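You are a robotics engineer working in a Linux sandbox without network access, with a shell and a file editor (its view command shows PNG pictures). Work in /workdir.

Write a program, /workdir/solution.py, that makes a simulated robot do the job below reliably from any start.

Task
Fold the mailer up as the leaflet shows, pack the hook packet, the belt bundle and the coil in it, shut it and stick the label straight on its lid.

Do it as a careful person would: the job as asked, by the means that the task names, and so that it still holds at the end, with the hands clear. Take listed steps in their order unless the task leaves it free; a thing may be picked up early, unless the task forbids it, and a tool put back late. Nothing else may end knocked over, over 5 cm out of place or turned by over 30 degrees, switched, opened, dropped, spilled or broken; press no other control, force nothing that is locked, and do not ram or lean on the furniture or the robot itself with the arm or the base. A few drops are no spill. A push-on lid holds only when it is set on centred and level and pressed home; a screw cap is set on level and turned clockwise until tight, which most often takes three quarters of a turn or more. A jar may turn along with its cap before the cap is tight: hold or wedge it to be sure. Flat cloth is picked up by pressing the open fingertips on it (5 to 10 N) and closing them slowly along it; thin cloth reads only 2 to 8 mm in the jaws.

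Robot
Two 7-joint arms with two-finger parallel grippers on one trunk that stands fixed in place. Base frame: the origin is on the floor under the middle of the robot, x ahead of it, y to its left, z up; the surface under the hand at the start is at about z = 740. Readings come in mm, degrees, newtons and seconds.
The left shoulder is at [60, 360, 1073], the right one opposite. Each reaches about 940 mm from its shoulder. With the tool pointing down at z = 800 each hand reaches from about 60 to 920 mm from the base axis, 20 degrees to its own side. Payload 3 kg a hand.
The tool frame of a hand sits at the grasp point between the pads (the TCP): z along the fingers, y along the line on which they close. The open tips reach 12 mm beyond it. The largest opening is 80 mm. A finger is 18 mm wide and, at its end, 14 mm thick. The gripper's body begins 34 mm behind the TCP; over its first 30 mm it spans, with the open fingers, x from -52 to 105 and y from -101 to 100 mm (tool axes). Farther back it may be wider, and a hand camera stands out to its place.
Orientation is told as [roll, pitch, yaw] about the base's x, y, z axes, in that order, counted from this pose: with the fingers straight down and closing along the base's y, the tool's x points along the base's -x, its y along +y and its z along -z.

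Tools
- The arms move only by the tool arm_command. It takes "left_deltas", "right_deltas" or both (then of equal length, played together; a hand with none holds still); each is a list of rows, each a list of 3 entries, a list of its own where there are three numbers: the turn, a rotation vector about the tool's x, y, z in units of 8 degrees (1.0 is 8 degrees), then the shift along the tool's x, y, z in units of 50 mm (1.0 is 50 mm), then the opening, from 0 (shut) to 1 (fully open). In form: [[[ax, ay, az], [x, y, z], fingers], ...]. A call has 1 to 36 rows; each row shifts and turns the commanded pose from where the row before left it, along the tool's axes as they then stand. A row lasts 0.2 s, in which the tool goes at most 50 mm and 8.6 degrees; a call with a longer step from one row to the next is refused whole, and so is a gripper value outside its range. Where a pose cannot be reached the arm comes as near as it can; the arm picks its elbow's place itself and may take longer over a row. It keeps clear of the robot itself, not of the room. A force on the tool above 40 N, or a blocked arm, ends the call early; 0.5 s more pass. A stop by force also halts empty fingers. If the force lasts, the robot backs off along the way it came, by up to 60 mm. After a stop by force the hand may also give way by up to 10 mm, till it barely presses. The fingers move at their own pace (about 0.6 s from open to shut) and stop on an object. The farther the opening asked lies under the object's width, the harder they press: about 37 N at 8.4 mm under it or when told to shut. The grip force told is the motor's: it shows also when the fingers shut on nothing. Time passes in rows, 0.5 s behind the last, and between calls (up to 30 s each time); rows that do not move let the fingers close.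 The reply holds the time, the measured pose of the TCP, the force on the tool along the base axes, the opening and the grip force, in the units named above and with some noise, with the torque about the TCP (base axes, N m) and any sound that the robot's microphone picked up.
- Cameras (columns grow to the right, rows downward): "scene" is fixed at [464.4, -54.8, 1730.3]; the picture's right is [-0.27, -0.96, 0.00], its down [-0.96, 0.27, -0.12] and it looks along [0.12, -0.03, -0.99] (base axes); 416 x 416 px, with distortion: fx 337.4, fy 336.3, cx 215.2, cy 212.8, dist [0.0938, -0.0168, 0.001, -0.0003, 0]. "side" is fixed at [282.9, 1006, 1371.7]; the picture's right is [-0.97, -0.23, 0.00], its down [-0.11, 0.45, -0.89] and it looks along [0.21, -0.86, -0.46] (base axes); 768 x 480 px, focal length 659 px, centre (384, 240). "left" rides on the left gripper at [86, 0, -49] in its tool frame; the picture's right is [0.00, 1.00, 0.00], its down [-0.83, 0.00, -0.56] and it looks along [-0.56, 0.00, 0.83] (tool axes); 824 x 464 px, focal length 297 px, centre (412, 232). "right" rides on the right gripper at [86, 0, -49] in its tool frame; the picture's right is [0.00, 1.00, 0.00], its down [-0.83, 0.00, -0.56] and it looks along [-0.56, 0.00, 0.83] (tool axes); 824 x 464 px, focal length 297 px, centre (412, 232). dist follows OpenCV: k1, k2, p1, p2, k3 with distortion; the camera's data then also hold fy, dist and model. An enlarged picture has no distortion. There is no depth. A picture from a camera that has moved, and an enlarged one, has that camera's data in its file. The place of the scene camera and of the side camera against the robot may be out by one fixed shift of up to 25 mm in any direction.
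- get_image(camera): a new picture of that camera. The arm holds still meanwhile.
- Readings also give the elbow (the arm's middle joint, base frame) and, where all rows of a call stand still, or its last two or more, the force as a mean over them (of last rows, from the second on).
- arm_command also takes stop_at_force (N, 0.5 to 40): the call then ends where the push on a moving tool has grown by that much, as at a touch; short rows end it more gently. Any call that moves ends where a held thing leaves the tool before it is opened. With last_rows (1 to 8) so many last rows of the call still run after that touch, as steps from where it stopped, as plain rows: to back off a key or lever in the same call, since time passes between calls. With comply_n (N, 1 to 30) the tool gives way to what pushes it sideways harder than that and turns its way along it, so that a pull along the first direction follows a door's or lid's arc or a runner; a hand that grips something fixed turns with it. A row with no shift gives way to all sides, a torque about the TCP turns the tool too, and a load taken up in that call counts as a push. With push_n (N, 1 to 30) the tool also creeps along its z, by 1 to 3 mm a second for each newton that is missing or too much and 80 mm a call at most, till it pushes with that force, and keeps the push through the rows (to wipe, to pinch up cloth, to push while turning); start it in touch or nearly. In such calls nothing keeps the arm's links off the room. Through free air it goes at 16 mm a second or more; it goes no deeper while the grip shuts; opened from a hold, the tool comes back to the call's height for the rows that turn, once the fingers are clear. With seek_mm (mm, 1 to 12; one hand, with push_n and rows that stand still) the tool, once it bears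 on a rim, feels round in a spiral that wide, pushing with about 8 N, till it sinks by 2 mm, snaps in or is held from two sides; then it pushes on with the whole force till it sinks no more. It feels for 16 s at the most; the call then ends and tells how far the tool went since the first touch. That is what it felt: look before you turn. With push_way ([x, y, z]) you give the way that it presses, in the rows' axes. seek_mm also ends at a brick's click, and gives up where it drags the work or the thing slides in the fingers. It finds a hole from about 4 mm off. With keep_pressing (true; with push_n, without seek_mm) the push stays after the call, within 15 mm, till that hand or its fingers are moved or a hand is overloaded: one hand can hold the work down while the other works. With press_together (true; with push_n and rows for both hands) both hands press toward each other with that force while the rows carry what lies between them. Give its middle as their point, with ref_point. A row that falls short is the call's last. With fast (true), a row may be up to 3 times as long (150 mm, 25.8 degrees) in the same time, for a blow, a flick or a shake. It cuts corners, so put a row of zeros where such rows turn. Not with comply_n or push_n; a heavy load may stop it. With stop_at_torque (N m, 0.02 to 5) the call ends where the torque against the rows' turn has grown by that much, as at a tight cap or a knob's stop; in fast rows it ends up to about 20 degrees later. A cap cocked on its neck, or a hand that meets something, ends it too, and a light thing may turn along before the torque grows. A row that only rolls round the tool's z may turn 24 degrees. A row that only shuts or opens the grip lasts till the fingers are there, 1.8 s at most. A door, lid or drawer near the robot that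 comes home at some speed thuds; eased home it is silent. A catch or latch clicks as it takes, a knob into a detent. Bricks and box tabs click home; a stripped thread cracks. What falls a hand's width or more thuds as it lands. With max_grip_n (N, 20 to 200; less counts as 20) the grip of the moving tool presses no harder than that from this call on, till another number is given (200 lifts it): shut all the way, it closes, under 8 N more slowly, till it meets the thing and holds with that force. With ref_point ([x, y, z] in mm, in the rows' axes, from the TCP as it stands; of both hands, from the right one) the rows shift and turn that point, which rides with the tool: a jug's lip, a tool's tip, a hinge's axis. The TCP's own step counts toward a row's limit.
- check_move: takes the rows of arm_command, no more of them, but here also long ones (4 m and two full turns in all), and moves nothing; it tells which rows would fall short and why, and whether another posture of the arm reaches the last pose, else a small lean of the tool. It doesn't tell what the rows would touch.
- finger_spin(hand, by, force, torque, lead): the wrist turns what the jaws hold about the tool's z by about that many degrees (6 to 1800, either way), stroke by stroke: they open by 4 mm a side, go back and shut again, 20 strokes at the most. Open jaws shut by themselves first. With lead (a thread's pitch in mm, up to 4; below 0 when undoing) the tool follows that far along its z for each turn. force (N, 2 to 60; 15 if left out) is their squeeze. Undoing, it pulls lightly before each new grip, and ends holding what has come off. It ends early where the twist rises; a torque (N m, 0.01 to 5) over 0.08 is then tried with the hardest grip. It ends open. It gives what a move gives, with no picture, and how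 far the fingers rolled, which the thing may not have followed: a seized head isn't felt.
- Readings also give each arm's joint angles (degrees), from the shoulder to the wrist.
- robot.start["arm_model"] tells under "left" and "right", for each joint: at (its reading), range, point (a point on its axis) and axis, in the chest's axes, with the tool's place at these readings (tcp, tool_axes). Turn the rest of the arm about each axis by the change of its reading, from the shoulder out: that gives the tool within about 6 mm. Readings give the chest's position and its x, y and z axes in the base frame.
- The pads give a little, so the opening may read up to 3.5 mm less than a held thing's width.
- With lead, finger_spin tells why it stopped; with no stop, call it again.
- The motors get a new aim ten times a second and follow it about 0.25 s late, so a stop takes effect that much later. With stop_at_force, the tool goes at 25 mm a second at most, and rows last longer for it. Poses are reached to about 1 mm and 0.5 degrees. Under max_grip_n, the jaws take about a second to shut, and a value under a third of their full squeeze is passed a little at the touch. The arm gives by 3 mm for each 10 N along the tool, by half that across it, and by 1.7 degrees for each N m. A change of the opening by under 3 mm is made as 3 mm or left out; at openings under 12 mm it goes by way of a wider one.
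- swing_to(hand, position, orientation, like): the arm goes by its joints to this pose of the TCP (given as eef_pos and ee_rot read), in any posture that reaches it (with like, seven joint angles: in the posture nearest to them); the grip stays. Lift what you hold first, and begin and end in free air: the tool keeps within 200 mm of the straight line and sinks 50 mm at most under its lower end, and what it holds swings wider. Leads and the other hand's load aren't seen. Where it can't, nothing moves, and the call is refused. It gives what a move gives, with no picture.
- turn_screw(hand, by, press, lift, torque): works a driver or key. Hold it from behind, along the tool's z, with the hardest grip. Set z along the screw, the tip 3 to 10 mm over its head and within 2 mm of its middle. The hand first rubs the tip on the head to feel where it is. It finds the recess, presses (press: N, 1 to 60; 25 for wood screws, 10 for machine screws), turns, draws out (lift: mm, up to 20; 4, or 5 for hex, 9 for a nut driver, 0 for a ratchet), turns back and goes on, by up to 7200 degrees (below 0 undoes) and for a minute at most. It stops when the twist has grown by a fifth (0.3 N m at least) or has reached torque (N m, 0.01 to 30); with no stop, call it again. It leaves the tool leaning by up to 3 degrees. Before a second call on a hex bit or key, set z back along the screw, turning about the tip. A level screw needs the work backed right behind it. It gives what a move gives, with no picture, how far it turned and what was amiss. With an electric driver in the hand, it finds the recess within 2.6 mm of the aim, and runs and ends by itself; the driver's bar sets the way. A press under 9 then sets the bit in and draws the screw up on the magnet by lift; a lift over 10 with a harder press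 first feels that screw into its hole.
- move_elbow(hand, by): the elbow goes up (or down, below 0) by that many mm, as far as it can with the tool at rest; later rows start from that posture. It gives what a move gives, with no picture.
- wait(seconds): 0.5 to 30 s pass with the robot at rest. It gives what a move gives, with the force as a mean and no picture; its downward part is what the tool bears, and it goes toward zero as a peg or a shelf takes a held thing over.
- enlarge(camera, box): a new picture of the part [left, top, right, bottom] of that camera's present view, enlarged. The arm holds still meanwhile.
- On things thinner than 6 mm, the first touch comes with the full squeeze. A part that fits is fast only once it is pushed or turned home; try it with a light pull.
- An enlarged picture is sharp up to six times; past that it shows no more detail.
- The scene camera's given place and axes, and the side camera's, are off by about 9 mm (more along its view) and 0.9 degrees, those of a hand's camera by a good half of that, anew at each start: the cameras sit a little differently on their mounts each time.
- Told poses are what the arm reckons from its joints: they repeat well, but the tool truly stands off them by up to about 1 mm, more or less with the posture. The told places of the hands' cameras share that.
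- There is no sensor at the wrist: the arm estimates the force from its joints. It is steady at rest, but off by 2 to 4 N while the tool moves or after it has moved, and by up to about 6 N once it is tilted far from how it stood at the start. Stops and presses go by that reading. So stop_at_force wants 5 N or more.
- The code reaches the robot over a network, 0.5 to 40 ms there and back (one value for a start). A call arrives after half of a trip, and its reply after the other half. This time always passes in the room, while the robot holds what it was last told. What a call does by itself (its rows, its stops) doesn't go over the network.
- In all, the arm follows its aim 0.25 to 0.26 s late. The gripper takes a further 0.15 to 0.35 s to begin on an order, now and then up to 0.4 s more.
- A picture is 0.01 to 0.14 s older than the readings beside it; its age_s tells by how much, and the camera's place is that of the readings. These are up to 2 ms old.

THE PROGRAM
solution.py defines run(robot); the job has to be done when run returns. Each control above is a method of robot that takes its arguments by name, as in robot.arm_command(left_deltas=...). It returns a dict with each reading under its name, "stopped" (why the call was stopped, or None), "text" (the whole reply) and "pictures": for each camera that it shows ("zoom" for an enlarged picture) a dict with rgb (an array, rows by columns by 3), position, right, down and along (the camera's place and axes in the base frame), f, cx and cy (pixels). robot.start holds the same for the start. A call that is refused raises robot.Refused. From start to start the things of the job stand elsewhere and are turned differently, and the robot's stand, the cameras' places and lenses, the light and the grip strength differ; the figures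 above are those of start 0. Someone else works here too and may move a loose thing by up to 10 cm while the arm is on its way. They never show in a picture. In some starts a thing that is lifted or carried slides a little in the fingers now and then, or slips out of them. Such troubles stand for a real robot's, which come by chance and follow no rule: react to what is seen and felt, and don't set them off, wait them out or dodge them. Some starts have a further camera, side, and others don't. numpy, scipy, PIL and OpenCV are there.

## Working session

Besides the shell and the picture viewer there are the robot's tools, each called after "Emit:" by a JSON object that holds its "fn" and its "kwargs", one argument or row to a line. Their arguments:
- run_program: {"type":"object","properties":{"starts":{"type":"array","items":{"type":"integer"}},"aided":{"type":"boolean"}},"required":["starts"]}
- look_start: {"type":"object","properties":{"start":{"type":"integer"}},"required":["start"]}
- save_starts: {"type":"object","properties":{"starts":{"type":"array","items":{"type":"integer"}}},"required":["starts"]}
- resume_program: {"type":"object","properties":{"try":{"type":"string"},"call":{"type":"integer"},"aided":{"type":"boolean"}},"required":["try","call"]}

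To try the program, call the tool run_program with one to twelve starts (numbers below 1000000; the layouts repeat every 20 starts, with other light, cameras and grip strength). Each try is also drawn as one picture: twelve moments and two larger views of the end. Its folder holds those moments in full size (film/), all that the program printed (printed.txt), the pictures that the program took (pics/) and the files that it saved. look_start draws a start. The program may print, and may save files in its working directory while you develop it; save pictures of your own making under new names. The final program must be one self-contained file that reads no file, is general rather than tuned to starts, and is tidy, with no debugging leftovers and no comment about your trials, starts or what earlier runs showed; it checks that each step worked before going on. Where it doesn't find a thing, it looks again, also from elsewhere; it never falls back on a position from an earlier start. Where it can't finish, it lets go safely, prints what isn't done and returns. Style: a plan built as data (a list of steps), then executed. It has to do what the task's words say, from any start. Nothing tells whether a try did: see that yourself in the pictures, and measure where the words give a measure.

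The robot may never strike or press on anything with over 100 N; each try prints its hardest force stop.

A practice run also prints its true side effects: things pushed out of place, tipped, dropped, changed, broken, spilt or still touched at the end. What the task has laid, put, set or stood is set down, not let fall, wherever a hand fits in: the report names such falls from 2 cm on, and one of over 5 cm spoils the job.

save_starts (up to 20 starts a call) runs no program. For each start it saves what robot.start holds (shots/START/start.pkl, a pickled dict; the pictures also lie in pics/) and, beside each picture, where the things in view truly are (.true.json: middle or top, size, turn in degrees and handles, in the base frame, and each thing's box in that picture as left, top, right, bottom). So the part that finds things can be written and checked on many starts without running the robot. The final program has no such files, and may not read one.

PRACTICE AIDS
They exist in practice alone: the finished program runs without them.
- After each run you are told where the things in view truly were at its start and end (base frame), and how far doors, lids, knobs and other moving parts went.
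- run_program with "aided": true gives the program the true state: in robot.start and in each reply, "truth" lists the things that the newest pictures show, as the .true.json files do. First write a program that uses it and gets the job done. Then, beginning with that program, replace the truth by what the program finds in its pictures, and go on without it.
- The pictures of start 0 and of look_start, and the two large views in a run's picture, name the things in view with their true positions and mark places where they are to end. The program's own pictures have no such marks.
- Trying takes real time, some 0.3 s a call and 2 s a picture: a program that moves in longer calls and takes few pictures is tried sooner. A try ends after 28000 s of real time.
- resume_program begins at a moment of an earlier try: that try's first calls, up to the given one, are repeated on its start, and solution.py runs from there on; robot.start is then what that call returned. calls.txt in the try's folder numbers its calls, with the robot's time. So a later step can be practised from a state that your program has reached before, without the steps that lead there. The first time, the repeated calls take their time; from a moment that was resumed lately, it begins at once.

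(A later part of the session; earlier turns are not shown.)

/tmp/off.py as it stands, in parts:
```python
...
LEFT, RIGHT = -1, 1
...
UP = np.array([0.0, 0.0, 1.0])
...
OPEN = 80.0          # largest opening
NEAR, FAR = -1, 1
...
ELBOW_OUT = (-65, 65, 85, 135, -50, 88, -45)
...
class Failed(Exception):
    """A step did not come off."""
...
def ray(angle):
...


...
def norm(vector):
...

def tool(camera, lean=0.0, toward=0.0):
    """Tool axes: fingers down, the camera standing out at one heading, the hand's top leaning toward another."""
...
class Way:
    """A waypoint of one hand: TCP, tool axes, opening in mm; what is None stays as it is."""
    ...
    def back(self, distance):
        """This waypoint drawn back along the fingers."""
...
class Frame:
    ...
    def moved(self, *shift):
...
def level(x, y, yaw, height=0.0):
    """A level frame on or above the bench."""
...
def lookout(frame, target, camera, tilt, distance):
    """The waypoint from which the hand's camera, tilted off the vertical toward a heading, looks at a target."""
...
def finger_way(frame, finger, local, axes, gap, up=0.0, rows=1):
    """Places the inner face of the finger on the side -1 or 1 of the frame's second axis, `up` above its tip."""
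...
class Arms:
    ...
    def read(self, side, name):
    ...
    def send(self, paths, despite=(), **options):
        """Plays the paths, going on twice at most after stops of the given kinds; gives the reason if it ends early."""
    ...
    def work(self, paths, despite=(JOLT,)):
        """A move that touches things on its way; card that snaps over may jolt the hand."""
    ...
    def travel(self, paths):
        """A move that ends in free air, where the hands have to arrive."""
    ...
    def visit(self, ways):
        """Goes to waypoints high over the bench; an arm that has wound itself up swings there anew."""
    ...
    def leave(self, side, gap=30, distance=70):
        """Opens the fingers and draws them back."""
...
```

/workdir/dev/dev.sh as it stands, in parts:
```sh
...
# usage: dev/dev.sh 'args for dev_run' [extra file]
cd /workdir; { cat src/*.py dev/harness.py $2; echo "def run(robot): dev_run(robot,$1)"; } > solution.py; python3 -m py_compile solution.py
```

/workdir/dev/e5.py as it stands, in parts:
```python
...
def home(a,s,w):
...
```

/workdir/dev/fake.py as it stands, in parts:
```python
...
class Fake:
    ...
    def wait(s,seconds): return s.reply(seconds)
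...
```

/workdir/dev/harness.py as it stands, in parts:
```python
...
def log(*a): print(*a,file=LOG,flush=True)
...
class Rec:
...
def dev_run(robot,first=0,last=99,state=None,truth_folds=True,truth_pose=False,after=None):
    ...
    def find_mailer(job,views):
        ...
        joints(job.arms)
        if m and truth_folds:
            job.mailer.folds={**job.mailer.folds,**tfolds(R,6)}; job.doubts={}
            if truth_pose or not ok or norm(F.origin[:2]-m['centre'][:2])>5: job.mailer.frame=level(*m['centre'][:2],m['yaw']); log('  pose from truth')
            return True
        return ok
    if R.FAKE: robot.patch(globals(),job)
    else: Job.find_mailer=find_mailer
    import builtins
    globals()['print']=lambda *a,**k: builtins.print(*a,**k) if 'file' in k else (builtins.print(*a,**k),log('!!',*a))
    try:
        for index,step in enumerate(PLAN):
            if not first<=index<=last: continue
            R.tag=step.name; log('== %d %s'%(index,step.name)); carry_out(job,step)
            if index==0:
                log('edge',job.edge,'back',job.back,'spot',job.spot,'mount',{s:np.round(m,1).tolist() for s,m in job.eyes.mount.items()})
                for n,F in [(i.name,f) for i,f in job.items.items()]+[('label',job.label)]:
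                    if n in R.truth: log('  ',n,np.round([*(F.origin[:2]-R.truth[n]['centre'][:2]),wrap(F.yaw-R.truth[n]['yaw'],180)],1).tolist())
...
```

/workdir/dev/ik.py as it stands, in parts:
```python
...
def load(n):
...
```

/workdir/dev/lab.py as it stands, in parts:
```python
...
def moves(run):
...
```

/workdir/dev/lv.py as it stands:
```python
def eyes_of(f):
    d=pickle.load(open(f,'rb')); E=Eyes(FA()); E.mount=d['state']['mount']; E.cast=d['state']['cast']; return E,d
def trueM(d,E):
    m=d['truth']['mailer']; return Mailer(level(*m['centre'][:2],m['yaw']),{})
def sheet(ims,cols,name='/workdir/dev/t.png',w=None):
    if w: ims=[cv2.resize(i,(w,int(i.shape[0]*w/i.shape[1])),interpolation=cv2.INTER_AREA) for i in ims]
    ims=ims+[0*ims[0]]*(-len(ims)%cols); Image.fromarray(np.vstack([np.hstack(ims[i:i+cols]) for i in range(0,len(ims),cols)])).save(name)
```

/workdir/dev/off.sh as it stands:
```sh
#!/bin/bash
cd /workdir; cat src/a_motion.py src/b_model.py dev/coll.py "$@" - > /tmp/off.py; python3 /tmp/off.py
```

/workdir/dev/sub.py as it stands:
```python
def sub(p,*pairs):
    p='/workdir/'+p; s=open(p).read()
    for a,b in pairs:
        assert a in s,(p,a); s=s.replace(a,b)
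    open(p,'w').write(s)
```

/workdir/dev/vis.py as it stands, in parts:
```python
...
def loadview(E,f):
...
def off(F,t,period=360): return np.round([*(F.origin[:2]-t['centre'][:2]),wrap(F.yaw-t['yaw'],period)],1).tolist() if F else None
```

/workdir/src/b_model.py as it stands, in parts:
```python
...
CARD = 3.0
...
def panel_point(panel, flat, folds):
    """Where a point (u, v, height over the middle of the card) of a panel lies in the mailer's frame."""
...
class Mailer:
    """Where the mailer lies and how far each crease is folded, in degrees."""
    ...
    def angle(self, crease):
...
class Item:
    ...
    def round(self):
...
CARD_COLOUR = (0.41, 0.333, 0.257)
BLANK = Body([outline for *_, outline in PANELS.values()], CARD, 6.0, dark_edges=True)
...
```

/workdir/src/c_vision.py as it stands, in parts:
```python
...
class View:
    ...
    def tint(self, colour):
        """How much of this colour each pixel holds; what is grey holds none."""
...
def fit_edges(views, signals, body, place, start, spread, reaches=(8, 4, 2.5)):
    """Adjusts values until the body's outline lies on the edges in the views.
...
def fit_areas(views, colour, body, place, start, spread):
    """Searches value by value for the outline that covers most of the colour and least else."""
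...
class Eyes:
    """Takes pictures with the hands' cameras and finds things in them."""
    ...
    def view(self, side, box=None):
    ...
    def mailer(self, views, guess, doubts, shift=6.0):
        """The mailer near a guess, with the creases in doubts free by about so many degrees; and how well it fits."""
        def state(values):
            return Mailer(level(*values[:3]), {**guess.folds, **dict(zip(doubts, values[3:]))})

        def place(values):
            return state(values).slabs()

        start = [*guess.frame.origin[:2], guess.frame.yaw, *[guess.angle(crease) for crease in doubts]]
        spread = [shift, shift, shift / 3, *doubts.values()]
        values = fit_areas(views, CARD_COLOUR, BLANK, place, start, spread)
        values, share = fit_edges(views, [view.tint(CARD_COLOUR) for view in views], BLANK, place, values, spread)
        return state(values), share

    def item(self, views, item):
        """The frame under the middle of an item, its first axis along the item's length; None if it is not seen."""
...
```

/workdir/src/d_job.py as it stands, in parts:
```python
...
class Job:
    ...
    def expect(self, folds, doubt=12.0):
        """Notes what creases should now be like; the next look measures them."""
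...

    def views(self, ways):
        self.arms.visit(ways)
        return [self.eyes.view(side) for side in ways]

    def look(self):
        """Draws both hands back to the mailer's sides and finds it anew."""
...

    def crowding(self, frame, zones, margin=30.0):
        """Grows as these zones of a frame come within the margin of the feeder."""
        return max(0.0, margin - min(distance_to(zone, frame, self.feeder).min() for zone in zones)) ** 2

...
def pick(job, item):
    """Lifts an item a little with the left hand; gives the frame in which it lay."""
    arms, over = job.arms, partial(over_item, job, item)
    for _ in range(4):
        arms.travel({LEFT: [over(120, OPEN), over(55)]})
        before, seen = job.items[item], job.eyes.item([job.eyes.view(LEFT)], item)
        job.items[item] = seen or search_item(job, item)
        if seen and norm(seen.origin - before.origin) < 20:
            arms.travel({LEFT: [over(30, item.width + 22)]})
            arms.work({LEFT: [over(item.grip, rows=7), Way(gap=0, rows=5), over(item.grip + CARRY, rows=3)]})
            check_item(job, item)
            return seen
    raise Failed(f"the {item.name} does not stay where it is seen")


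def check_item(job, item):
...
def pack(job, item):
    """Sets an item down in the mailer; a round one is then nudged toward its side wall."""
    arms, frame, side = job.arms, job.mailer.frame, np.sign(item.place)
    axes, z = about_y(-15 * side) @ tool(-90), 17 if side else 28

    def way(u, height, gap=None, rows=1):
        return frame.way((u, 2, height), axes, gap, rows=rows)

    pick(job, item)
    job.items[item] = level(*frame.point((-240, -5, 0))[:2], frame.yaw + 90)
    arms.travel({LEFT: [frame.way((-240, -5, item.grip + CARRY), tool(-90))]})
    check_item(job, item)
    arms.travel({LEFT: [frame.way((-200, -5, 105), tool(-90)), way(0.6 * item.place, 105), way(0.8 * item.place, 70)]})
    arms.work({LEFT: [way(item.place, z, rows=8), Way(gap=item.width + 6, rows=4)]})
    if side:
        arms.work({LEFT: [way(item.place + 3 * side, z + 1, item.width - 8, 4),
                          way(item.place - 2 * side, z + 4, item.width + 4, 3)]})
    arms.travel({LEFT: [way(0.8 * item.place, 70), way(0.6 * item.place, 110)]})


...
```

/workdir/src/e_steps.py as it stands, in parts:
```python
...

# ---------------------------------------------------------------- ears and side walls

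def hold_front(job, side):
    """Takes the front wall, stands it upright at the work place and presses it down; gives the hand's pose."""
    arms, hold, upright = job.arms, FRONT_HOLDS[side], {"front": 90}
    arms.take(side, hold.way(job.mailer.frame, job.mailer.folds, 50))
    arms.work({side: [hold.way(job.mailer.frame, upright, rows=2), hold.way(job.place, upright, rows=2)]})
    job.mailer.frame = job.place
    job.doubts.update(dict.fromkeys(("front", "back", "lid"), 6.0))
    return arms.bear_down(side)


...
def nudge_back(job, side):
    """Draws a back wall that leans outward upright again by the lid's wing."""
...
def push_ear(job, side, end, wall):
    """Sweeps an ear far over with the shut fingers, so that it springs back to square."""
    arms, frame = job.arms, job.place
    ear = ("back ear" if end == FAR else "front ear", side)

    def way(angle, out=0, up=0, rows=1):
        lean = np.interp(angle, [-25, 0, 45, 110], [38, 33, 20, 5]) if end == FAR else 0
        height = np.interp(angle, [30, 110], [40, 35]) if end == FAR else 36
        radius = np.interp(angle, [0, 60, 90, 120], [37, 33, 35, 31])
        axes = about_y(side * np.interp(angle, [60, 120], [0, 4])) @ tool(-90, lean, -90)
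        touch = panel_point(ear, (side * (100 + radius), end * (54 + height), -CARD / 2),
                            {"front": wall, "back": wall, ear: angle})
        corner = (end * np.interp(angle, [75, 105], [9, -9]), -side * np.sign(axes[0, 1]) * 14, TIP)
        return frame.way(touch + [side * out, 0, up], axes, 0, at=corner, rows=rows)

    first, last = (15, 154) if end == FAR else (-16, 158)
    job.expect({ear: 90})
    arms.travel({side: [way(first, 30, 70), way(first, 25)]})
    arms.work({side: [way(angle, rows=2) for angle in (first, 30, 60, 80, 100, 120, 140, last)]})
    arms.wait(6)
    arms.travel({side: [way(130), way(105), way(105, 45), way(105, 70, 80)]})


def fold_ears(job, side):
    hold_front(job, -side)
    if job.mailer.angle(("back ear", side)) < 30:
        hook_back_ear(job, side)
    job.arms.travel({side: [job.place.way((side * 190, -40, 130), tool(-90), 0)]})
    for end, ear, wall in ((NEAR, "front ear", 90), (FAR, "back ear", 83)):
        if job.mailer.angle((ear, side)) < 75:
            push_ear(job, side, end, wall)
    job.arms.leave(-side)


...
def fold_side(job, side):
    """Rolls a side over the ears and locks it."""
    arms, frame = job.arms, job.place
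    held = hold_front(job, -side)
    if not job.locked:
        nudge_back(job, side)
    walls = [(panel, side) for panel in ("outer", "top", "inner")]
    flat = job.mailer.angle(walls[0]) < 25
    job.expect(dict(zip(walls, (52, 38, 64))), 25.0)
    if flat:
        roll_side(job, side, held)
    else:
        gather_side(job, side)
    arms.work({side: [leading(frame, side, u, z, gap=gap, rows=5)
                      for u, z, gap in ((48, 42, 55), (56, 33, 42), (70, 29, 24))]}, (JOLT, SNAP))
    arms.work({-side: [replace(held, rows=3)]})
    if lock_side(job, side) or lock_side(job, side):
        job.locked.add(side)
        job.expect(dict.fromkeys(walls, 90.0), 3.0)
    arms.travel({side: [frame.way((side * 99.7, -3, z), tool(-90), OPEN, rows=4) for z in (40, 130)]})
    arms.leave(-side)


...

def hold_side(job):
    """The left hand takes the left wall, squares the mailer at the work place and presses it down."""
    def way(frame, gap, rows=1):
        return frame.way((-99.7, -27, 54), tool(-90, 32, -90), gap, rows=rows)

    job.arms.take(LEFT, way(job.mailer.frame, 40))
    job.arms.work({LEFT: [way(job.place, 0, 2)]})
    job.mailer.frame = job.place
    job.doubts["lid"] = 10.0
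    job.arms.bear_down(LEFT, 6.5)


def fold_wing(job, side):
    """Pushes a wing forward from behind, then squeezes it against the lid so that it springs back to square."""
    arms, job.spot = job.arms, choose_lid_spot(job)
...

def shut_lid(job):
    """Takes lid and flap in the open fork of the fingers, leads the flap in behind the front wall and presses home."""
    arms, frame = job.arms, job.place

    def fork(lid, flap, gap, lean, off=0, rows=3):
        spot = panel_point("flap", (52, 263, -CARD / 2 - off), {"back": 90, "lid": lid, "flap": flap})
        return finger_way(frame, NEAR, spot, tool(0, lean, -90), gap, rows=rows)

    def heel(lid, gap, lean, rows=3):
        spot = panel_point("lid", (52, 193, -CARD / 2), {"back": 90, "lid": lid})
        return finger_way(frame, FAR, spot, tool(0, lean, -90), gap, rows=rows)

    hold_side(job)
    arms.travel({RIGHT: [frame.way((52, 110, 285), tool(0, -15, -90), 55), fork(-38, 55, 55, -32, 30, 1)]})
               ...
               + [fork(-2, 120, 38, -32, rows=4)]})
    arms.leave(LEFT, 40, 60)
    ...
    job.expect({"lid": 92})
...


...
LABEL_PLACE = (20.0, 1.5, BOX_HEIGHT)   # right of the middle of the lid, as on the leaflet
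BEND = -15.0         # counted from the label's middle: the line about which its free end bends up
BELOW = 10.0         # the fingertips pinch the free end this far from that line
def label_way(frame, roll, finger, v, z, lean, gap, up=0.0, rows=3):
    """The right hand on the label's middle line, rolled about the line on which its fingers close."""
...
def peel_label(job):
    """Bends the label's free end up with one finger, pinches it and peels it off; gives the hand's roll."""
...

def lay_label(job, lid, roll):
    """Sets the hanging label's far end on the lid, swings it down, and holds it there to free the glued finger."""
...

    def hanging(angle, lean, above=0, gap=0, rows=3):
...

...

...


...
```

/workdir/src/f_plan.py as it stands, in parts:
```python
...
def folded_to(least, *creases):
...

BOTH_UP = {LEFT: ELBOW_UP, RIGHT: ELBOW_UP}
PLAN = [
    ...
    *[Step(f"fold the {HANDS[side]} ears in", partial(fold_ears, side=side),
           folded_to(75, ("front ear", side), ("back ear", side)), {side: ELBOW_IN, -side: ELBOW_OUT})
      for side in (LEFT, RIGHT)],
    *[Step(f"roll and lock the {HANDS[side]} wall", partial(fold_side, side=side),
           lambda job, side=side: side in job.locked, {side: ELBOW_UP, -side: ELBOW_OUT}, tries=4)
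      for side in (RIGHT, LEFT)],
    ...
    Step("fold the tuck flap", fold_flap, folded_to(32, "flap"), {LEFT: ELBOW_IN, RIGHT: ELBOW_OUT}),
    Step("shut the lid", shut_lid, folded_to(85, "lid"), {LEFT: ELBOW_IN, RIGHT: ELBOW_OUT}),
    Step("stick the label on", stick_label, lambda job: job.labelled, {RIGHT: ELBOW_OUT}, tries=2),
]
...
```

View /workdir/dev/t.png

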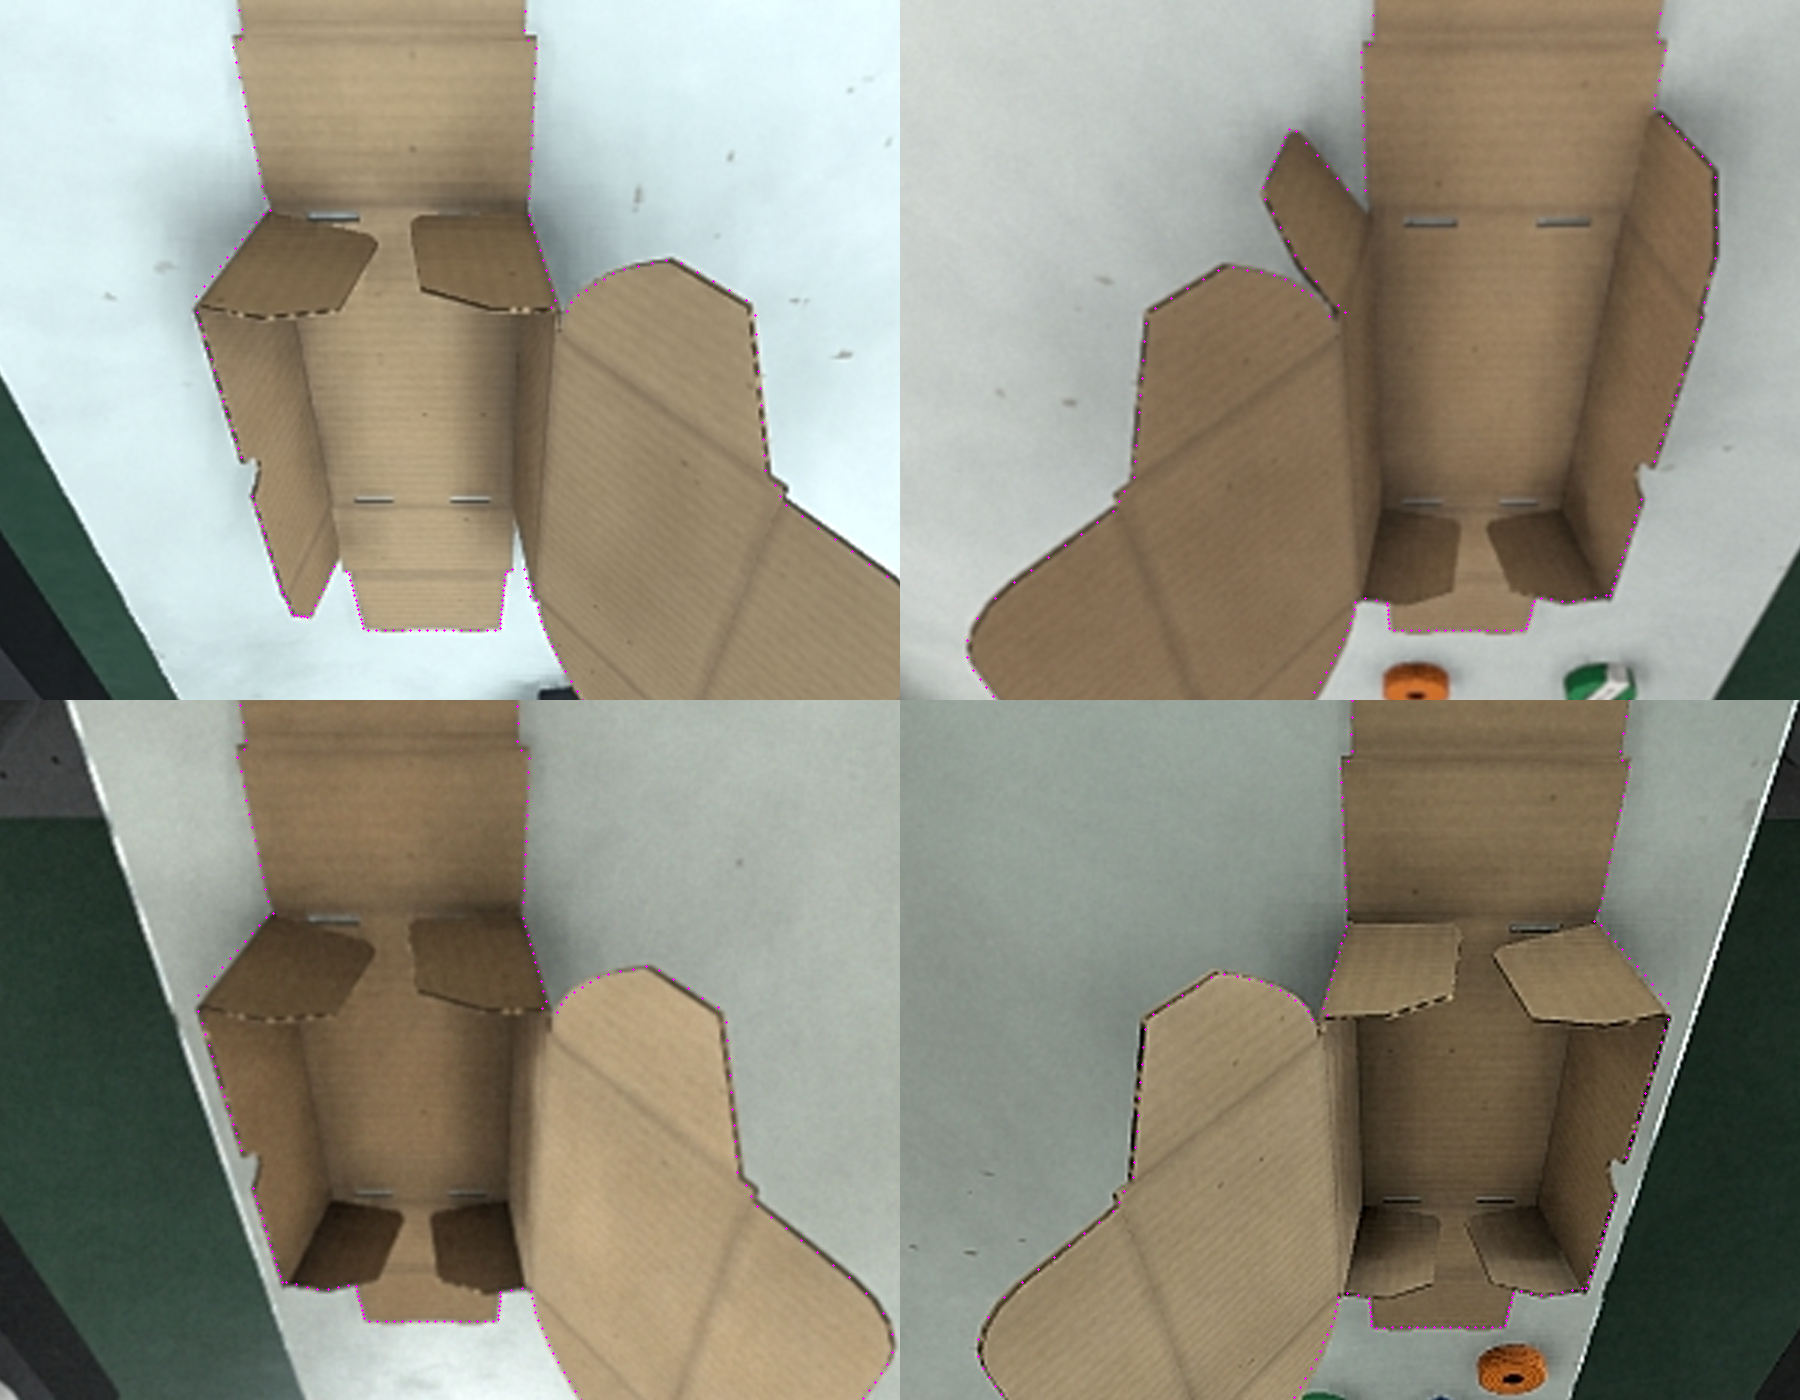

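```bash
cd /workdir; dev/off.sh dev/lab.py <<'E'
import os
for run in sorted(os.listdir('/workdir/runs')):
    if not os.path.exists(f'/workdir/runs/{run}/moves.pkl'): continue
    last={}; ms=moves(run); ev=[]
    for m in ms:
        for n,t in m['truth'].items():
            if n.startswith('mailer ') : continue
            c=np.array(t['centre'])
            if n in last and norm(c-last[n][0])>12:
                r=m['reply']; d=min(norm(np.array(r[h+'_eef_pos'])-c) for h in ('left','right'))
                w=m['where']
                if n=='mailer' and not any(k in w for k in('look','survey','pick','take','pack')) : pass
                elif n!='mailer' and (('pack' in w or 'clear_the' in w or 'pick' in w) and abs(r['left_width']-50)<14 or 'label' in w and n=='label'): pass
                else: ev.append('%d %s %s %s d%.0f'%(m['n'],w[:25],n,(c-last[n][0]).round(),d))
            last[n]=(c,m['n'])
    print(run,len(ms),ev)
E
```

```text
076_start0 293 ['245 hold_front:1252/fold_wing hook packet [-20. -36.   0.] d106', '245 hold_front:1252/fold_wing belt bundle [-21. -37.   0.] d78', '245 hold_front:1252/fold_wing coil [-20. -37.   0.] d147']
076_start11 240 ['21 pick:1093/clear_the_way hook packet [-37. -30.   0.] d76', '23 pick:1093/clear_the_way hook packet [-31. -27.   0.] d73']
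076_start2 232 []
076_start8 226 []
077_start14 11 ['25 peeltest:1723 label [101. 292.   9.] d41']
077_start5 11 ['25 peeltest:1723 label [-19. 304.   8.] d40']
077_start8 12 []
078_start11 312 ['288 hold_front:1273/fold_wing hook packet [ -20. -139.   -1.] d103', '288 hold_front:1273/fold_wing belt bundle [ -20. -139.   -2.] d77', '288 hold_front:1273/fold_wing coil [ -19. -139.   -1.] d146']
078_start13 318 ['288 hold_front:1273/fold_wing hook packet [-19. -18.  -1.] d103', '288 hold_front:1273/fold_wing belt bundle [-19. -18.  -1.] d79', '288 hold_front:1273/fold_wing coil [-18. -18.  -1.] d147']
078_start7 310 ['280 hold_front:1273/fold_wing hook packet [-19.  -8.  -1.] d104', '280 hold_front:1273/fold_wing belt bundle [-19.  -8.  -1.] d77', '280 hold_front:1273/fold_wing coil [-19.  -8.  -1.] d147']
078_start8 302 ['273 hold_front:1273/fold_wing hook packet [-19.  -7.  -1.] d104', '273 hold_front:1273/fold_wing belt bundle [-19.  -8.  -1.] d75', '273 hold_front:1273/fold_wing coil [-19.  -8.  -1.] d145']
```

```bash
cd /workdir; dev/L 076_start11 1 32 170; dev/off.sh dev/lab.py <<'E'
for run in ('076_start11','078_start11'):
  for m in moves(run)[:30]:
    print(run[:3],m['n'],m['reply']['time'],m['where'][:22],np.round(m['reply']['left_eef_pos']),m['reply']['left_width'],[m['truth'].get(n,{}).get('centre') for n in('hook packet','coil','belt bundle')]) if 5<m['n']<32 else 0
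E
```

```text
== 1 move the loose things aside
 13  39.1 pick:1093/clear_the_way L[1,0,2] w80.0 >454,48,741 y-94 t0 
 15  40.8 pick:1097/clear_the_way L[0,-1,1] w73.9 >454,48,741 y-94 t0 
 16  45.1 pick:1098/clear_the_way L[-1,0,0] w48.4 >454,48,741 y-94 t0 
 17  46.9 clear_the_way:1054 L[-1,-2,0] w48.4 >454,48,741 y-94 t0 
 18  49.0 clear_the_way:1056 L[0,-1,1] w48.4 >454,48,741 y-94 t0 
 19  50.7 leave:320/clear_the_way L[0,-1,2] w70.2 >454,48,741 y-94 t0 
 20  52.0 leave:321/clear_the_way L[0,-1,-1] w70.2 >454,48,741 y-94 t0 
 21  55.6 pick:1093/clear_the_way L[1,-1,2] w80.0 >454,48,741 y-94 t0 
 23  58.0 pick:1093/clear_the_way L[0,0,1] w80.0 >454,48,741 y-94 t0 
 25  60.5 pick:1093/clear_the_way L[0,0,1] w80.0 >454,48,741 y-94 t0 
 27  62.2 pick:1097/clear_the_way L[0,0,0] w62.1 >454,48,741 y-94 t0 
 28  66.6 pick:1098/clear_the_way L[1,0,-1] w39.1 >454,48,741 y-94 t0 
 29  69.0 clear_the_way:1054 L[0,-1,0] w39.1 >454,48,741 y-94 t0 
 30  71.1 clear_the_way:1056 L[-1,-1,1] w39.1 >454,48,741 y-94 t0 
 31  72.8 leave:320/clear_the_way L[-1,-1,2] w58.0 >454,48,741 y-94 t0 
 32  74.1 leave:321/clear_the_way L[0,0,-1] w58.0 >454,48,741 y-94 t0 
 33  77.7 pick:1093/clear_the_way L[0,0,1] w80.0 J[3,3,11,169,-5,7,-26] >454,48,741 y-94 t0 
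 35  79.0 pick:1097/clear_the_way L[1,0,1] w76.0 J[9,10,3,168,-14,2,-19] >454,48,741 y-94 t0 
 36  83.3 pick:1098/clear_the_way L[1,0,-2] w51.0 J[8,10,3,168,-14,2,-19] >454,48,741 y-94 t0 
 37  85.5 clear_the_way:1054 L[-1,-1,0] w51.0 J[-38,12,8,163,-17,5,-59] >454,48,741 y-94 t0 
 38  87.6 clear_the_way:1056 L[0,1,0] w51.0 J[-32,18,1,162,-20,0,-56] >454,48,741 y-94 t0 
 39  89.1 leave:320/clear_the_way L[0,1,0] w71.9 J[-32,18,1,162,-20,0,-56] >454,48,741 y-94 t0 
 40  90.4 leave:321/clear_the_way L[1,-1,-1] w71.9 J[-46,4,19,165,-5,11,-67] >454,48,741 y-94 t0 
 41  93.3 views:855/look L[-1,0,-1] w80.0 R[0,0,0] w80.0 >454,48,741 y-94 t0 
LOOK True [0.96] 1.0s at [453.4, 47.5, -94.1] off [-0.6, -0.5, -0.1] tilt 0 |  | true 
   J [[-19, -19, 25, 141, 26, 57, -99], [24, -14, -5, 139, 15, 51, -80]]
   belt bundle [370.0, 511.0, 748.0] -110.0 0 believed [370. 510. 740.]
   coil [511.0, 511.0, 748.0] -172.0 0 believed [510. 510. 740.]
   hook packet [621.0, 512.0, 748.0] -105.0 0 believed [620. 510. 740.]
== 2 slide the blank to the bench's edge
 44 100.9 slide_blank:1008 L[-1,0,2] w0.0 R[0,0,1] w0.0 J[35,20,2,155,-9,6,-40] >454,48,741 y-94 t0 
076 7 14.8 views:855/survey [ 520.  190. 1060.] 80.0 [[637.0, 293.0, 748.0], [513.0, 370.0, 748.0], [368.0, 273.0, 748.0]]
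076 10 31.6 views:855/look [ 495.  269. 1046.] 80.0 [[637.0, 293.0, 748.0], [513.0, 370.0, 748.0], [368.0, 273.0, 748.0]]
076 13 39.1 pick:1093/clear_the_wa [514. 370. 807.] 80.0 [[637.0, 293.0, 748.0], [513.0, 370.0, 748.0], [368.0, 273.0, 748.0]]
076 15 40.8 pick:1097/clear_the_wa [513. 370. 782.] 73.9 [[637.0, 293.0, 748.0], [513.0, 370.0, 748.0], [368.0, 273.0, 748.0]]
076 16 45.1 pick:1098/clear_the_wa [514. 369. 783.] 48.4 [[637.0, 293.0, 748.0], [513.0, 369.0, 775.0], [368.0, 273.0, 748.0]]
076 17 46.9 clear_the_way:1054 [510. 511. 783.] 48.4 [[637.0, 293.0, 748.0], [510.0, 511.0, 775.0], [368.0, 273.0, 748.0]]
076 18 49.0 clear_the_way:1056 [511. 510. 757.] 48.4 [[637.0, 293.0, 748.0], [511.0, 511.0, 749.0], [368.0, 273.0, 748.0]]
076 19 50.7 leave:320/clear_the_wa [511. 510. 757.] 70.2 [[637.0, 293.0, 748.0], [511.0, 511.0, 748.0], [368.0, 273.0, 748.0]]
076 20 52.0 leave:321/clear_the_wa [510. 510. 817.] 70.2 [[637.0, 293.0, 748.0], [511.0, 511.0, 748.0], [368.0, 273.0, 748.0]]
076 21 55.6 pick:1093/clear_the_wa [637. 293. 807.] 80.0 [[600.0, 263.0, 748.0], [511.0, 511.0, 748.0], [368.0, 273.0, 748.0]]
076 23 58.0 pick:1093/clear_the_wa [602. 262. 808.] 80.0 [[569.0, 236.0, 748.0], [511.0, 511.0, 748.0], [368.0, 273.0, 748.0]]
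076 25 60.5 pick:1093/clear_the_wa [570. 234. 807.] 80.0 [[569.0, 236.0, 748.0], [511.0, 511.0, 748.0], [368.0, 273.0, 748.0]]
076 27 62.2 pick:1097/clear_the_wa [570. 235. 782.] 62.1 [[569.0, 236.0, 748.0], [511.0, 511.0, 748.0], [368.0, 273.0, 748.0]]
076 28 66.6 pick:1098/clear_the_wa [569. 235. 785.] 39.1 [[570.0, 236.0, 774.0], [511.0, 511.0, 748.0], [368.0, 273.0, 748.0]]
076 29 69.0 clear_the_way:1054 [621. 510. 786.] 39.1 [[621.0, 512.0, 775.0], [511.0, 511.0, 748.0], [368.0, 273.0, 748.0]]
076 30 71.1 clear_the_way:1056 [621. 510. 760.] 39.1 [[621.0, 512.0, 749.0], [511.0, 511.0, 748.0], [368.0, 273.0, 748.0]]
076 31 72.8 leave:320/clear_the_wa [621. 510. 760.] 58.0 [[621.0, 512.0, 748.0], [511.0, 511.0, 748.0], [368.0, 273.0, 748.0]]
078 7 15.0 views:871/survey [ 520.  190. 1060.] 80.0 [[637.0, 293.0, 748.0], [513.0, 370.0, 748.0], [368.0, 273.0, 748.0]]
078 10 33.2 views:871/look [ 494.  270. 1046.] 80.0 [[637.0, 293.0, 748.0], [513.0, 370.0, 748.0], [368.0, 273.0, 748.0]]
078 13 40.1  [ 494.  270. 1047.] 80.0 [[637.0, 293.0, 748.0], [513.0, 370.0, 748.0], [368.0, 273.0, 748.0]]
078 14 44.7 pick:1109/clear_the_wa [513. 369. 807.] 80.0 [[637.0, 293.0, 748.0], [513.0, 370.0, 748.0], [368.0, 273.0, 748.0]]
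078 16 46.4 pick:1113/clear_the_wa [512. 369. 782.] 73.9 [[637.0, 293.0, 748.0], [513.0, 370.0, 748.0], [368.0, 273.0, 748.0]]
078 17 50.7 pick:1114/clear_the_wa [512. 370. 783.] 48.1 [[637.0, 293.0, 748.0], [513.0, 369.0, 775.0], [368.0, 273.0, 748.0]]
078 18 52.5 clear_the_way:1070 [510. 510. 782.] 48.1 [[637.0, 293.0, 748.0], [510.0, 509.0, 774.0], [368.0, 273.0, 748.0]]
078 19 54.6 clear_the_way:1072 [510. 510. 757.] 48.1 [[637.0, 293.0, 748.0], [511.0, 509.0, 749.0], [368.0, 273.0, 748.0]]
078 20 56.3 leave:327/clear_the_wa [510. 510. 757.] 70.2 [[637.0, 293.0, 748.0], [510.0, 509.0, 748.0], [368.0, 273.0, 748.0]]
078 21 57.6 leave:328/clear_the_wa [509. 510. 816.] 70.2 [[637.0, 293.0, 748.0], [510.0, 509.0, 748.0], [368.0, 273.0, 748.0]]
078 22 61.1 pick:1109/clear_the_wa [636. 292. 807.] 80.0 [[637.0, 293.0, 748.0], [510.0, 509.0, 748.0], [368.0, 273.0, 748.0]]
078 24 63.0 pick:1113/clear_the_wa [636. 290. 782.] 62.1 [[637.0, 293.0, 748.0], [510.0, 509.0, 748.0], [368.0, 273.0, 748.0]]
078 25 67.3 pick:1114/clear_the_wa [637. 291. 785.] 39.1 [[637.0, 293.0, 774.0], [510.0, 509.0, 748.0], [368.0, 273.0, 748.0]]
078 26 69.5 clear_the_way:1070 [639. 510. 785.] 39.1 [[640.0, 512.0, 774.0], [510.0, 509.0, 748.0], [368.0, 273.0, 748.0]]
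078 27 71.6 clear_the_way:1072 [640. 510. 760.] 39.1 [[640.0, 512.0, 749.0], [510.0, 509.0, 748.0], [368.0, 273.0, 748.0]]
078 28 73.3 leave:327/clear_the_wa [640. 510. 760.] 58.0 [[640.0, 512.0, 748.0], [510.0, 509.0, 748.0], [368.0, 273.0, 748.0]]
078 29 74.6 leave:328/clear_the_wa [639. 509. 820.] 58.0 [[640.0, 512.0, 748.0], [510.0, 509.0, 748.0], [368.0, 273.0, 748.0]]
078 30 78.6 pick:1109/clear_the_wa [366. 273. 807.] 80.0 [[640.0, 512.0, 748.0], [510.0, 509.0, 748.0], [368.0, 273.0, 748.0]]
```

```bash
cd /workdir; python3 - <<'E'
import sys; sys.path.insert(0,'dev')
from sub import sub
sub('src/d_job.py',
("""    def crowding(self, frame, zones, margin=30.0):""","""    def hover(self, side, way):
        \"\"\"Sends a hand to way(mailer's frame), and anew while the other hand sees that the mailer has been moved.\"\"\"
        for _ in range(5):
            before = self.mailer
            self.arms.travel({side: [way(before.frame)]})
            self.find_mailer([self.eyes.view(-side)])
            if norm(self.mailer.frame.origin - before.frame.origin) < 6:
                self.mailer = before
                return before.frame
        raise Failed("the mailer does not stay where it is seen")

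    def crowding(self, frame, zones, margin=30.0):"""),
("""    for _ in range(4):
        arms.travel({LEFT: [over(120, OPEN), over(55)]})""","""    for _ in range(5):
        arms.travel({LEFT: [over(120, OPEN), over(55)]})"""),
("norm(seen.origin - before.origin) < 20:","norm(seen.origin - before.origin) < 8:"),
("""    arms.travel({LEFT: [frame.way((-200, -5, 105), tool(-90)), way(0.6 * item.place, 105), way(0.8 * item.place, 70)]})
""","""    arms.travel({LEFT: [frame.way((-200, -5, 105), tool(-90))]})
    frame = job.hover(LEFT, lambda frame: frame.way((0.6 * item.place, 2, 105), axes))
    check_item(job, item)
    arms.travel({LEFT: [way(0.8 * item.place, 70)]})
"""))
sub('src/e_steps.py',
("""# ---------------------------------------------------------------- ears and side walls
""","""# ---------------------------------------------------------------- ears and side walls

EAR_IN = 58.0        # an ear that is folded in farther than this no longer shows against the bench

"""),
("""    arms.wait(6)
    arms.travel({side: [way(130),""","""    arms.wait(6)
    arms.travel({side: [way(130),"""),
("if job.mailer.angle((ear, side)) < 75:","if job.mailer.angle((ear, side)) < EAR_IN:"),
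("""    if not job.locked:
        nudge_back(job, side)
""","""    job.locked.discard(side)
    if not job.locked:
        nudge_back(job, side)
"""),
("""        job.expect(dict.fromkeys(walls, 90.0), 3.0)
""","""        job.settle(["front", "back", ("front ear", side), ("back ear", side), *walls])
        job.expect({walls[0]: 90}, 20.0)
"""),
("""    job.doubts.update(dict.fromkeys(("front", "back", "lid"), 6.0))
""","""    job.doubts.update(dict.fromkeys(["lid"] if job.locked else ["front", "back", "lid"], 6.0))
"""),
("""    hold_side(job)
    arms.travel({RIGHT: [frame.way((52, 110, 285), tool(0, -15, -90), 55), fork(-38, 55, 55, -32, 30, 1)]})
    arms.work({RIGHT: [fork(lid, flap, 55, -32) for lid, flap in ((-33, 57), (-22, 70), (-12, 88), (-5, 105), (-2, 120))]
               + [fork(-2, 120, 38, -32, rows=4)]})
    arms.leave(LEFT, 40, 60)
    arms.travel({LEFT: [frame.way((-260, -100, 220), tool(-110))]})
    job.expect({"lid": 92})
    job.mailer.folds["flap"] = 88
    arms.work({RIGHT: [fork(lid, 120, 38, lid - 30) for lid in (15, 30, 42, 49, 54, 60, 66)]})
    arms.work({RIGHT: [heel(66, 48, 24, 4), heel(69, 78, 8, 4)]})
    arms.work({RIGHT: [heel(lid, 78, 0) for lid in (78, 86, 92, 95)]})
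    arms.wait(10)
    arms.travel({RIGHT: [Way(arms.aim[RIGHT][0] + 90 * UP)]})
""","""    ahead = np.clip(job.mailer.angle("lid") + 10, 0, 40)
    hold_side(job)
    arms.travel({RIGHT: [frame.way((52, 110, 285), tool(0, -15, -90), 55), fork(ahead - 38, 55, 55, ahead - 32, 30, 1)]})
    arms.work({RIGHT: [fork(ahead + lid, flap, gap, ahead - 32, rows=4) for lid, flap, gap in (
        (-33, 57, 55), (-22, 70, 55), (-12, 88, 55), (-5, 105, 55), (-2, 120, 55), (-2, 120, 38))]})
    arms.leave(LEFT, 40, 60)
    arms.travel({LEFT: [frame.way((-260, -100, 220), tool(-110))]})
    job.expect({"lid": 45, "flap": 68}, 25.0)
    arms.work({RIGHT: [fork(lid, 120, 38, lid - 30) for lid in (15, 30, 42, 49, 54, 60, 66) if lid > ahead]})
    arms.work({RIGHT: [heel(frame, 66, 48, 24, 4), heel(frame, 69, 78, 8, 4)]})


def shut_lid(job):
    \"\"\"Presses the lid home once its flap is in.\"\"\"
    arms, frame, lid = job.arms, job.mailer.frame, job.mailer.angle("lid")
    if lid < 62:
        tuck_flap(job)
        frame = job.place
    else:
        arms.travel({RIGHT: [heel(frame, 69, 78, 0).back(70), heel(frame, 69, 78, 0)]})
    job.settle(["flap"])
    job.expect({"lid": 90})
    arms.work({RIGHT: [heel(frame, lid, 78, 0) for lid in (78, 86, 92, 95)]})
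    arms.wait(10)
    arms.travel({RIGHT: [Way(arms.aim[RIGHT][0] + 90 * UP)]})
"""),
('''def shut_lid(job):
    """Takes lid and flap in the open fork of the fingers, leads the flap in behind the front wall and presses home."""
''','''def heel(frame, lid, gap, lean, rows=3):
    """The right hand's far finger on the outside of the lid."""
    spot = panel_point("lid", (52, 193, -CARD / 2), {"back": 90, "lid": lid})
    return finger_way(frame, FAR, spot, tool(0, lean, -90), gap, rows=rows)


def tuck_flap(job):
    """Takes lid and flap in the open fork of the fingers and leads the flap in behind the front wall."""
'''),
("""    def heel(lid, gap, lean, rows=3):
        spot = panel_point("lid", (52, 193, -CARD / 2), {"back": 90, "lid": lid})
        return finger_way(frame, FAR, spot, tool(0, lean, -90), gap, rows=rows)

""",""),
)
sub('src/e_steps.py',("""    arms, frame, lid = job.arms, job.mailer.frame, job.mailer.angle("lid")
    if lid < 62:""","""    arms, frame = job.arms, job.mailer.frame
    if job.mailer.angle("lid") < 62:"""))
sub('src/d_job.py',("""    def views(self, ways):""","""    def settle(self, creases):
        \"\"\"Notes that these creases are held square by the box itself.\"\"\"
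        self.mailer.folds.update(dict.fromkeys(creases, 90.0))
        self.doubts = {crease: doubt for crease, doubt in self.doubts.items() if crease not in creases}

    def views(self, ways):"""))
s=open('src/e_steps.py').read()
i=s.index('def lay_label')
s=s[:i]+'''def hanging(lid, roll, tilt, lean, above=0, gap=0, rows=3):
    """The hand that holds the label at a tilt, with its far end over the place where it belongs."""
    v, z = (45, above) + (44.5 - BEND) * ray(180 - tilt)
    return label_way(lid, roll, NEAR, v, z, lean, gap, -BELOW, rows)


def lay_label(job, lid, roll):
    """Sets the label's far end on the lid, swings it down, and holds it there to free the glued finger."""
    arms, way = job.arms, partial(hanging, lid, roll)

    def holding(z, gap, rows):
        return label_way(lid, roll, FAR, BEND + 25, z, -6, gap, rows=rows)

    arms.work({RIGHT: [way(51, 45, 8), Way(rows=2)] + [way(*tilts) for tilts in (
        (51, 45), (40, 45), (30, 42), (20, 30), (10, 12), (2, 0), (-4, -6))] + [Way(rows=3)]})
    arms.send({RIGHT: [way(-4, -6, gap=gap, rows=2) for gap in (8, 16, 24)] + [Way(rows=2)]})
    arms.work({RIGHT: [holding(-4, 24, 6)]})
    arms.work({RIGHT: [holding(-4, gap, 2) for gap in range(28, 68, 4)]})
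    arms.travel({RIGHT: [holding(45, 64, 1)]})


def dab_label(job, lid):
    """Presses the label on from end to end."""
    for v in np.linspace(37, -37, 6):
        above, down = (lid.way((0, v, z), tool(-90), 20, rows=rows) for z, rows in ((7, 2), (-6, 6)))
        job.arms.work({RIGHT: [above, down, above]})
    job.arms.travel({RIGHT: [lid.way((0, 0, 100), tool(-90), OPEN)]})


def stick_label(job):
    arms, frame = job.arms, job.mailer.frame
    arms.visit({LEFT: lookout(frame, (0, 0, 45), 180, 58, 560)})
    roll = peel_label(job)
    arms.travel({RIGHT: [label_way(frame, roll, NEAR, 50, 200, 0, 0).shifted(frame.axes @ (240, 0, 0))]})
    lid = job.hover(RIGHT, lambda frame: hanging(frame.moved(*LABEL_PLACE), roll, 51, 45, 40, rows=1)).moved(*LABEL_PLACE)
    lay_label(job, lid, roll)
    dab_label(job, lid)


def look_at_label(job):
    job.look()
    lid = job.mailer.frame.moved(*LABEL_PLACE)
    found = job.eyes.label_on(job.views({RIGHT: lookout(lid, (0, 0, 0), 0, 15, 240)}), lid)
    job.labelled = found is not None and abs(found[2]) < 5
'''
s=s.replace("label_way(frame, roll, NEAR, 50, 200, 0, 0).shifted(frame.axes @ (240, 0, 0))","label_way(frame.moved(240, 0, 0), roll, NEAR, 50, 200, 0, 0)")
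open('src/e_steps.py','w').write(s)
sub('src/f_plan.py',
("folded_to(75, (\"front ear\", side)","folded_to(EAR_IN, (\"front ear\", side)"),
("lambda job, side=side: side in job.locked, {side","partial(wall_stands, side=side), {side"),
("""BOTH_UP = {""","""def wall_stands(job, side):
    return side in job.locked and job.mailer.angle(("outer", side)) > 78


BOTH_UP = {"""),
("folded_to(85, \"lid\")","folded_to(84, \"lid\")"),
("{RIGHT: ELBOW_OUT}, tries=2),","{RIGHT: ELBOW_OUT}, look=look_at_label),"))
sub('dev/harness.py',("    import builtins\n","""    lo=Eyes.label_on
    def label_on(*a): r=lo(*a); log('LABEL_ON',r); return r
    if not R.FAKE: Eyes.label_on=label_on
    import builtins
"""))
E
sed -n 1,200p dev/fake.py | grep -n "find_mailer\|label_on\|def patch" ; dev/off.sh src/c_vision.py dev/vis.py dev/lv.py <<'E'
for run in ('078_start11','078_start8','078_start13','078_start7','076_start0'):
    fs=[f for f in sorted(glob.glob(f'/workdir/runs/{run}/v/*.pkl')) if pickle.load(open(f,'rb'))['tag']=='shut the lid'][:2]
    E,d=eyes_of(fs[0]); vs=[loadview(E,f) for f in fs]; st=d['state']
    g=Mailer(level(st['frame'][0],st['frame'][1],st['frame'][3]),{k:(v if k[0]=='wing' else 90) for k,v in st['folds'].items()})
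    m,sh=E.mailer(vs,g,{'lid':12}); print(run,round(sh,2),m.folds['lid'],off(m.frame,d['truth']['mailer']))
    for v in vs: m,sh=E.mailer([v],g,{}); print('   one view',round(sh,2),off(m.frame,d['truth']['mailer']))
E
```

```text
18:    def patch(s,G,job):
21:        E.mailer=lambda v,g,d,*a: (g,1.0); E.front_edge=lambda v: edge; E.back_limit=lambda v,b: BACK[s.n]; E.label=lambda v,f: None if s.s['right_width']<1 else lv('label',75); E.contents=lambda v,b: {i for i in G['ITEMS'] if i in job.packed or abs(b.local(job.items[i].origin)[0]+240)<1}; E.label_on=lambda v,l: 1
078_start11 0.6 70.94767055239163 [-0.9, 0.1, 0.1]
   one view 0.91 [-0.8, -2.1, -0.1]
   one view 0.92 [-1.3, 1.2, 0.3]
078_start8 0.57 70.88561319696322 [-1.6, -0.5, 0.2]
   one view 0.91 [-1.3, -2.3, -0.2]
   one view 0.96 [-1.9, 0.4, 0.4]
078_start13 0.79 80.47131820761835 [-1.1, -0.7, 0.3]
   one view 0.9 [-2.4, -1.9, -0.3]
   one view 0.89 [-1.6, 0.3, 0.4]
078_start7 0.9 90.68650320805921 [-1.9, -0.9, 0.5]
   one view 0.9 [-2.3, -2.3, 0.0]
   one view 0.93 [-1.9, -0.1, 0.7]
076_start0 0.62 71.94001344092558 [-0.4, -1.2, 0.4]
   one view 0.87 [-1.0, -1.7, -0.1]
   one view 0.92 [-0.6, -0.8, 0.4]
```

```bash
cd /workdir; python3 - <<'E'
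import sys; sys.path.insert(0,'dev')
from sub import sub
sub('src/c_vision.py',("""        values = fit_areas(views, CARD_COLOUR, BLANK, place, start, spread)
        values, share = fit_edges(views, [view.tint(CARD_COLOUR) for view in views], BLANK, place, values, spread)
        return state(values), share
""","""        refine = partial(fit_edges, views, [view.tint(CARD_COLOUR) for view in views], BLANK, place,
                         fit_areas(views, CARD_COLOUR, BLANK, place, start, spread))
        values, share = refine(spread)
        if doubts:
            stiff, stiff_share = refine(spread[:3] + [0.05] * len(doubts))
            if stiff_share > share + 0.02:
                values, share = stiff, stiff_share
        return state(values), share
"""))
sub('dev/fake.py',("E.label_on=lambda v,l: 1","E.label_on=lambda v,l: (0,0,0)"))
E
dev/off.sh src/c_vision.py dev/vis.py dev/lv.py <<'E'
for run in ('078_start11','078_start8','078_start13','078_start7','076_start0'):
    fs=[f for f in sorted(glob.glob(f'/workdir/runs/{run}/v/*.pkl')) if pickle.load(open(f,'rb'))['tag']=='shut the lid'][:2]
    E,d=eyes_of(fs[0]); vs=[loadview(E,f) for f in fs]; st=d['state']
    for l0 in (90,92,70,45):
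        g=Mailer(level(st['frame'][0],st['frame'][1],st['frame'][3]),{**{k:(v if k[0]=='wing' else 90) for k,v in st['folds'].items()},'lid':l0})
        m,sh=E.mailer(vs,g,{'lid':12 if l0>50 else 25}); print(run,l0,round(sh,2),round(m.folds['lid']),off(m.frame,d['truth']['mailer']))
E
```

```text
078_start11 90 0.89 90 [-1.0, -0.2, 0.1]
078_start11 92 0.88 92 [-1.0, -0.2, 0.1]
078_start11 70 0.94 86 [-0.7, -0.3, 0.1]
078_start11 45 0.94 86 [-0.7, -0.3, 0.1]
078_start8 90 0.93 90 [-1.7, -0.9, 0.2]
078_start8 92 0.93 92 [-1.8, -0.9, 0.2]
078_start8 70 0.96 85 [-1.1, -1.2, 0.2]
078_start8 45 0.96 85 [-1.1, -1.1, 0.2]
078_start13 90 0.86 90 [-1.7, -0.6, 0.2]
078_start13 92 0.86 92 [-1.7, -0.6, 0.2]
078_start13 70 0.95 85 [-1.4, -0.7, 0.2]
078_start13 45 0.95 85 [-1.4, -0.6, 0.2]
078_start7 90 0.9 91 [-1.9, -0.9, 0.5]
078_start7 92 0.9 92 [-1.9, -0.9, 0.5]
078_start7 70 0.96 85 [-1.6, -1.0, 0.6]
078_start7 45 0.96 85 [-1.7, -1.0, 0.6]
076_start0 90 0.91 90 [-0.7, -1.3, 0.2]
076_start0 92 0.92 92 [-0.7, -1.3, 0.2]
076_start0 70 0.96 86 [-0.4, -1.4, 0.3]
076_start0 45 0.96 86 [-0.4, -1.4, 0.3]
```

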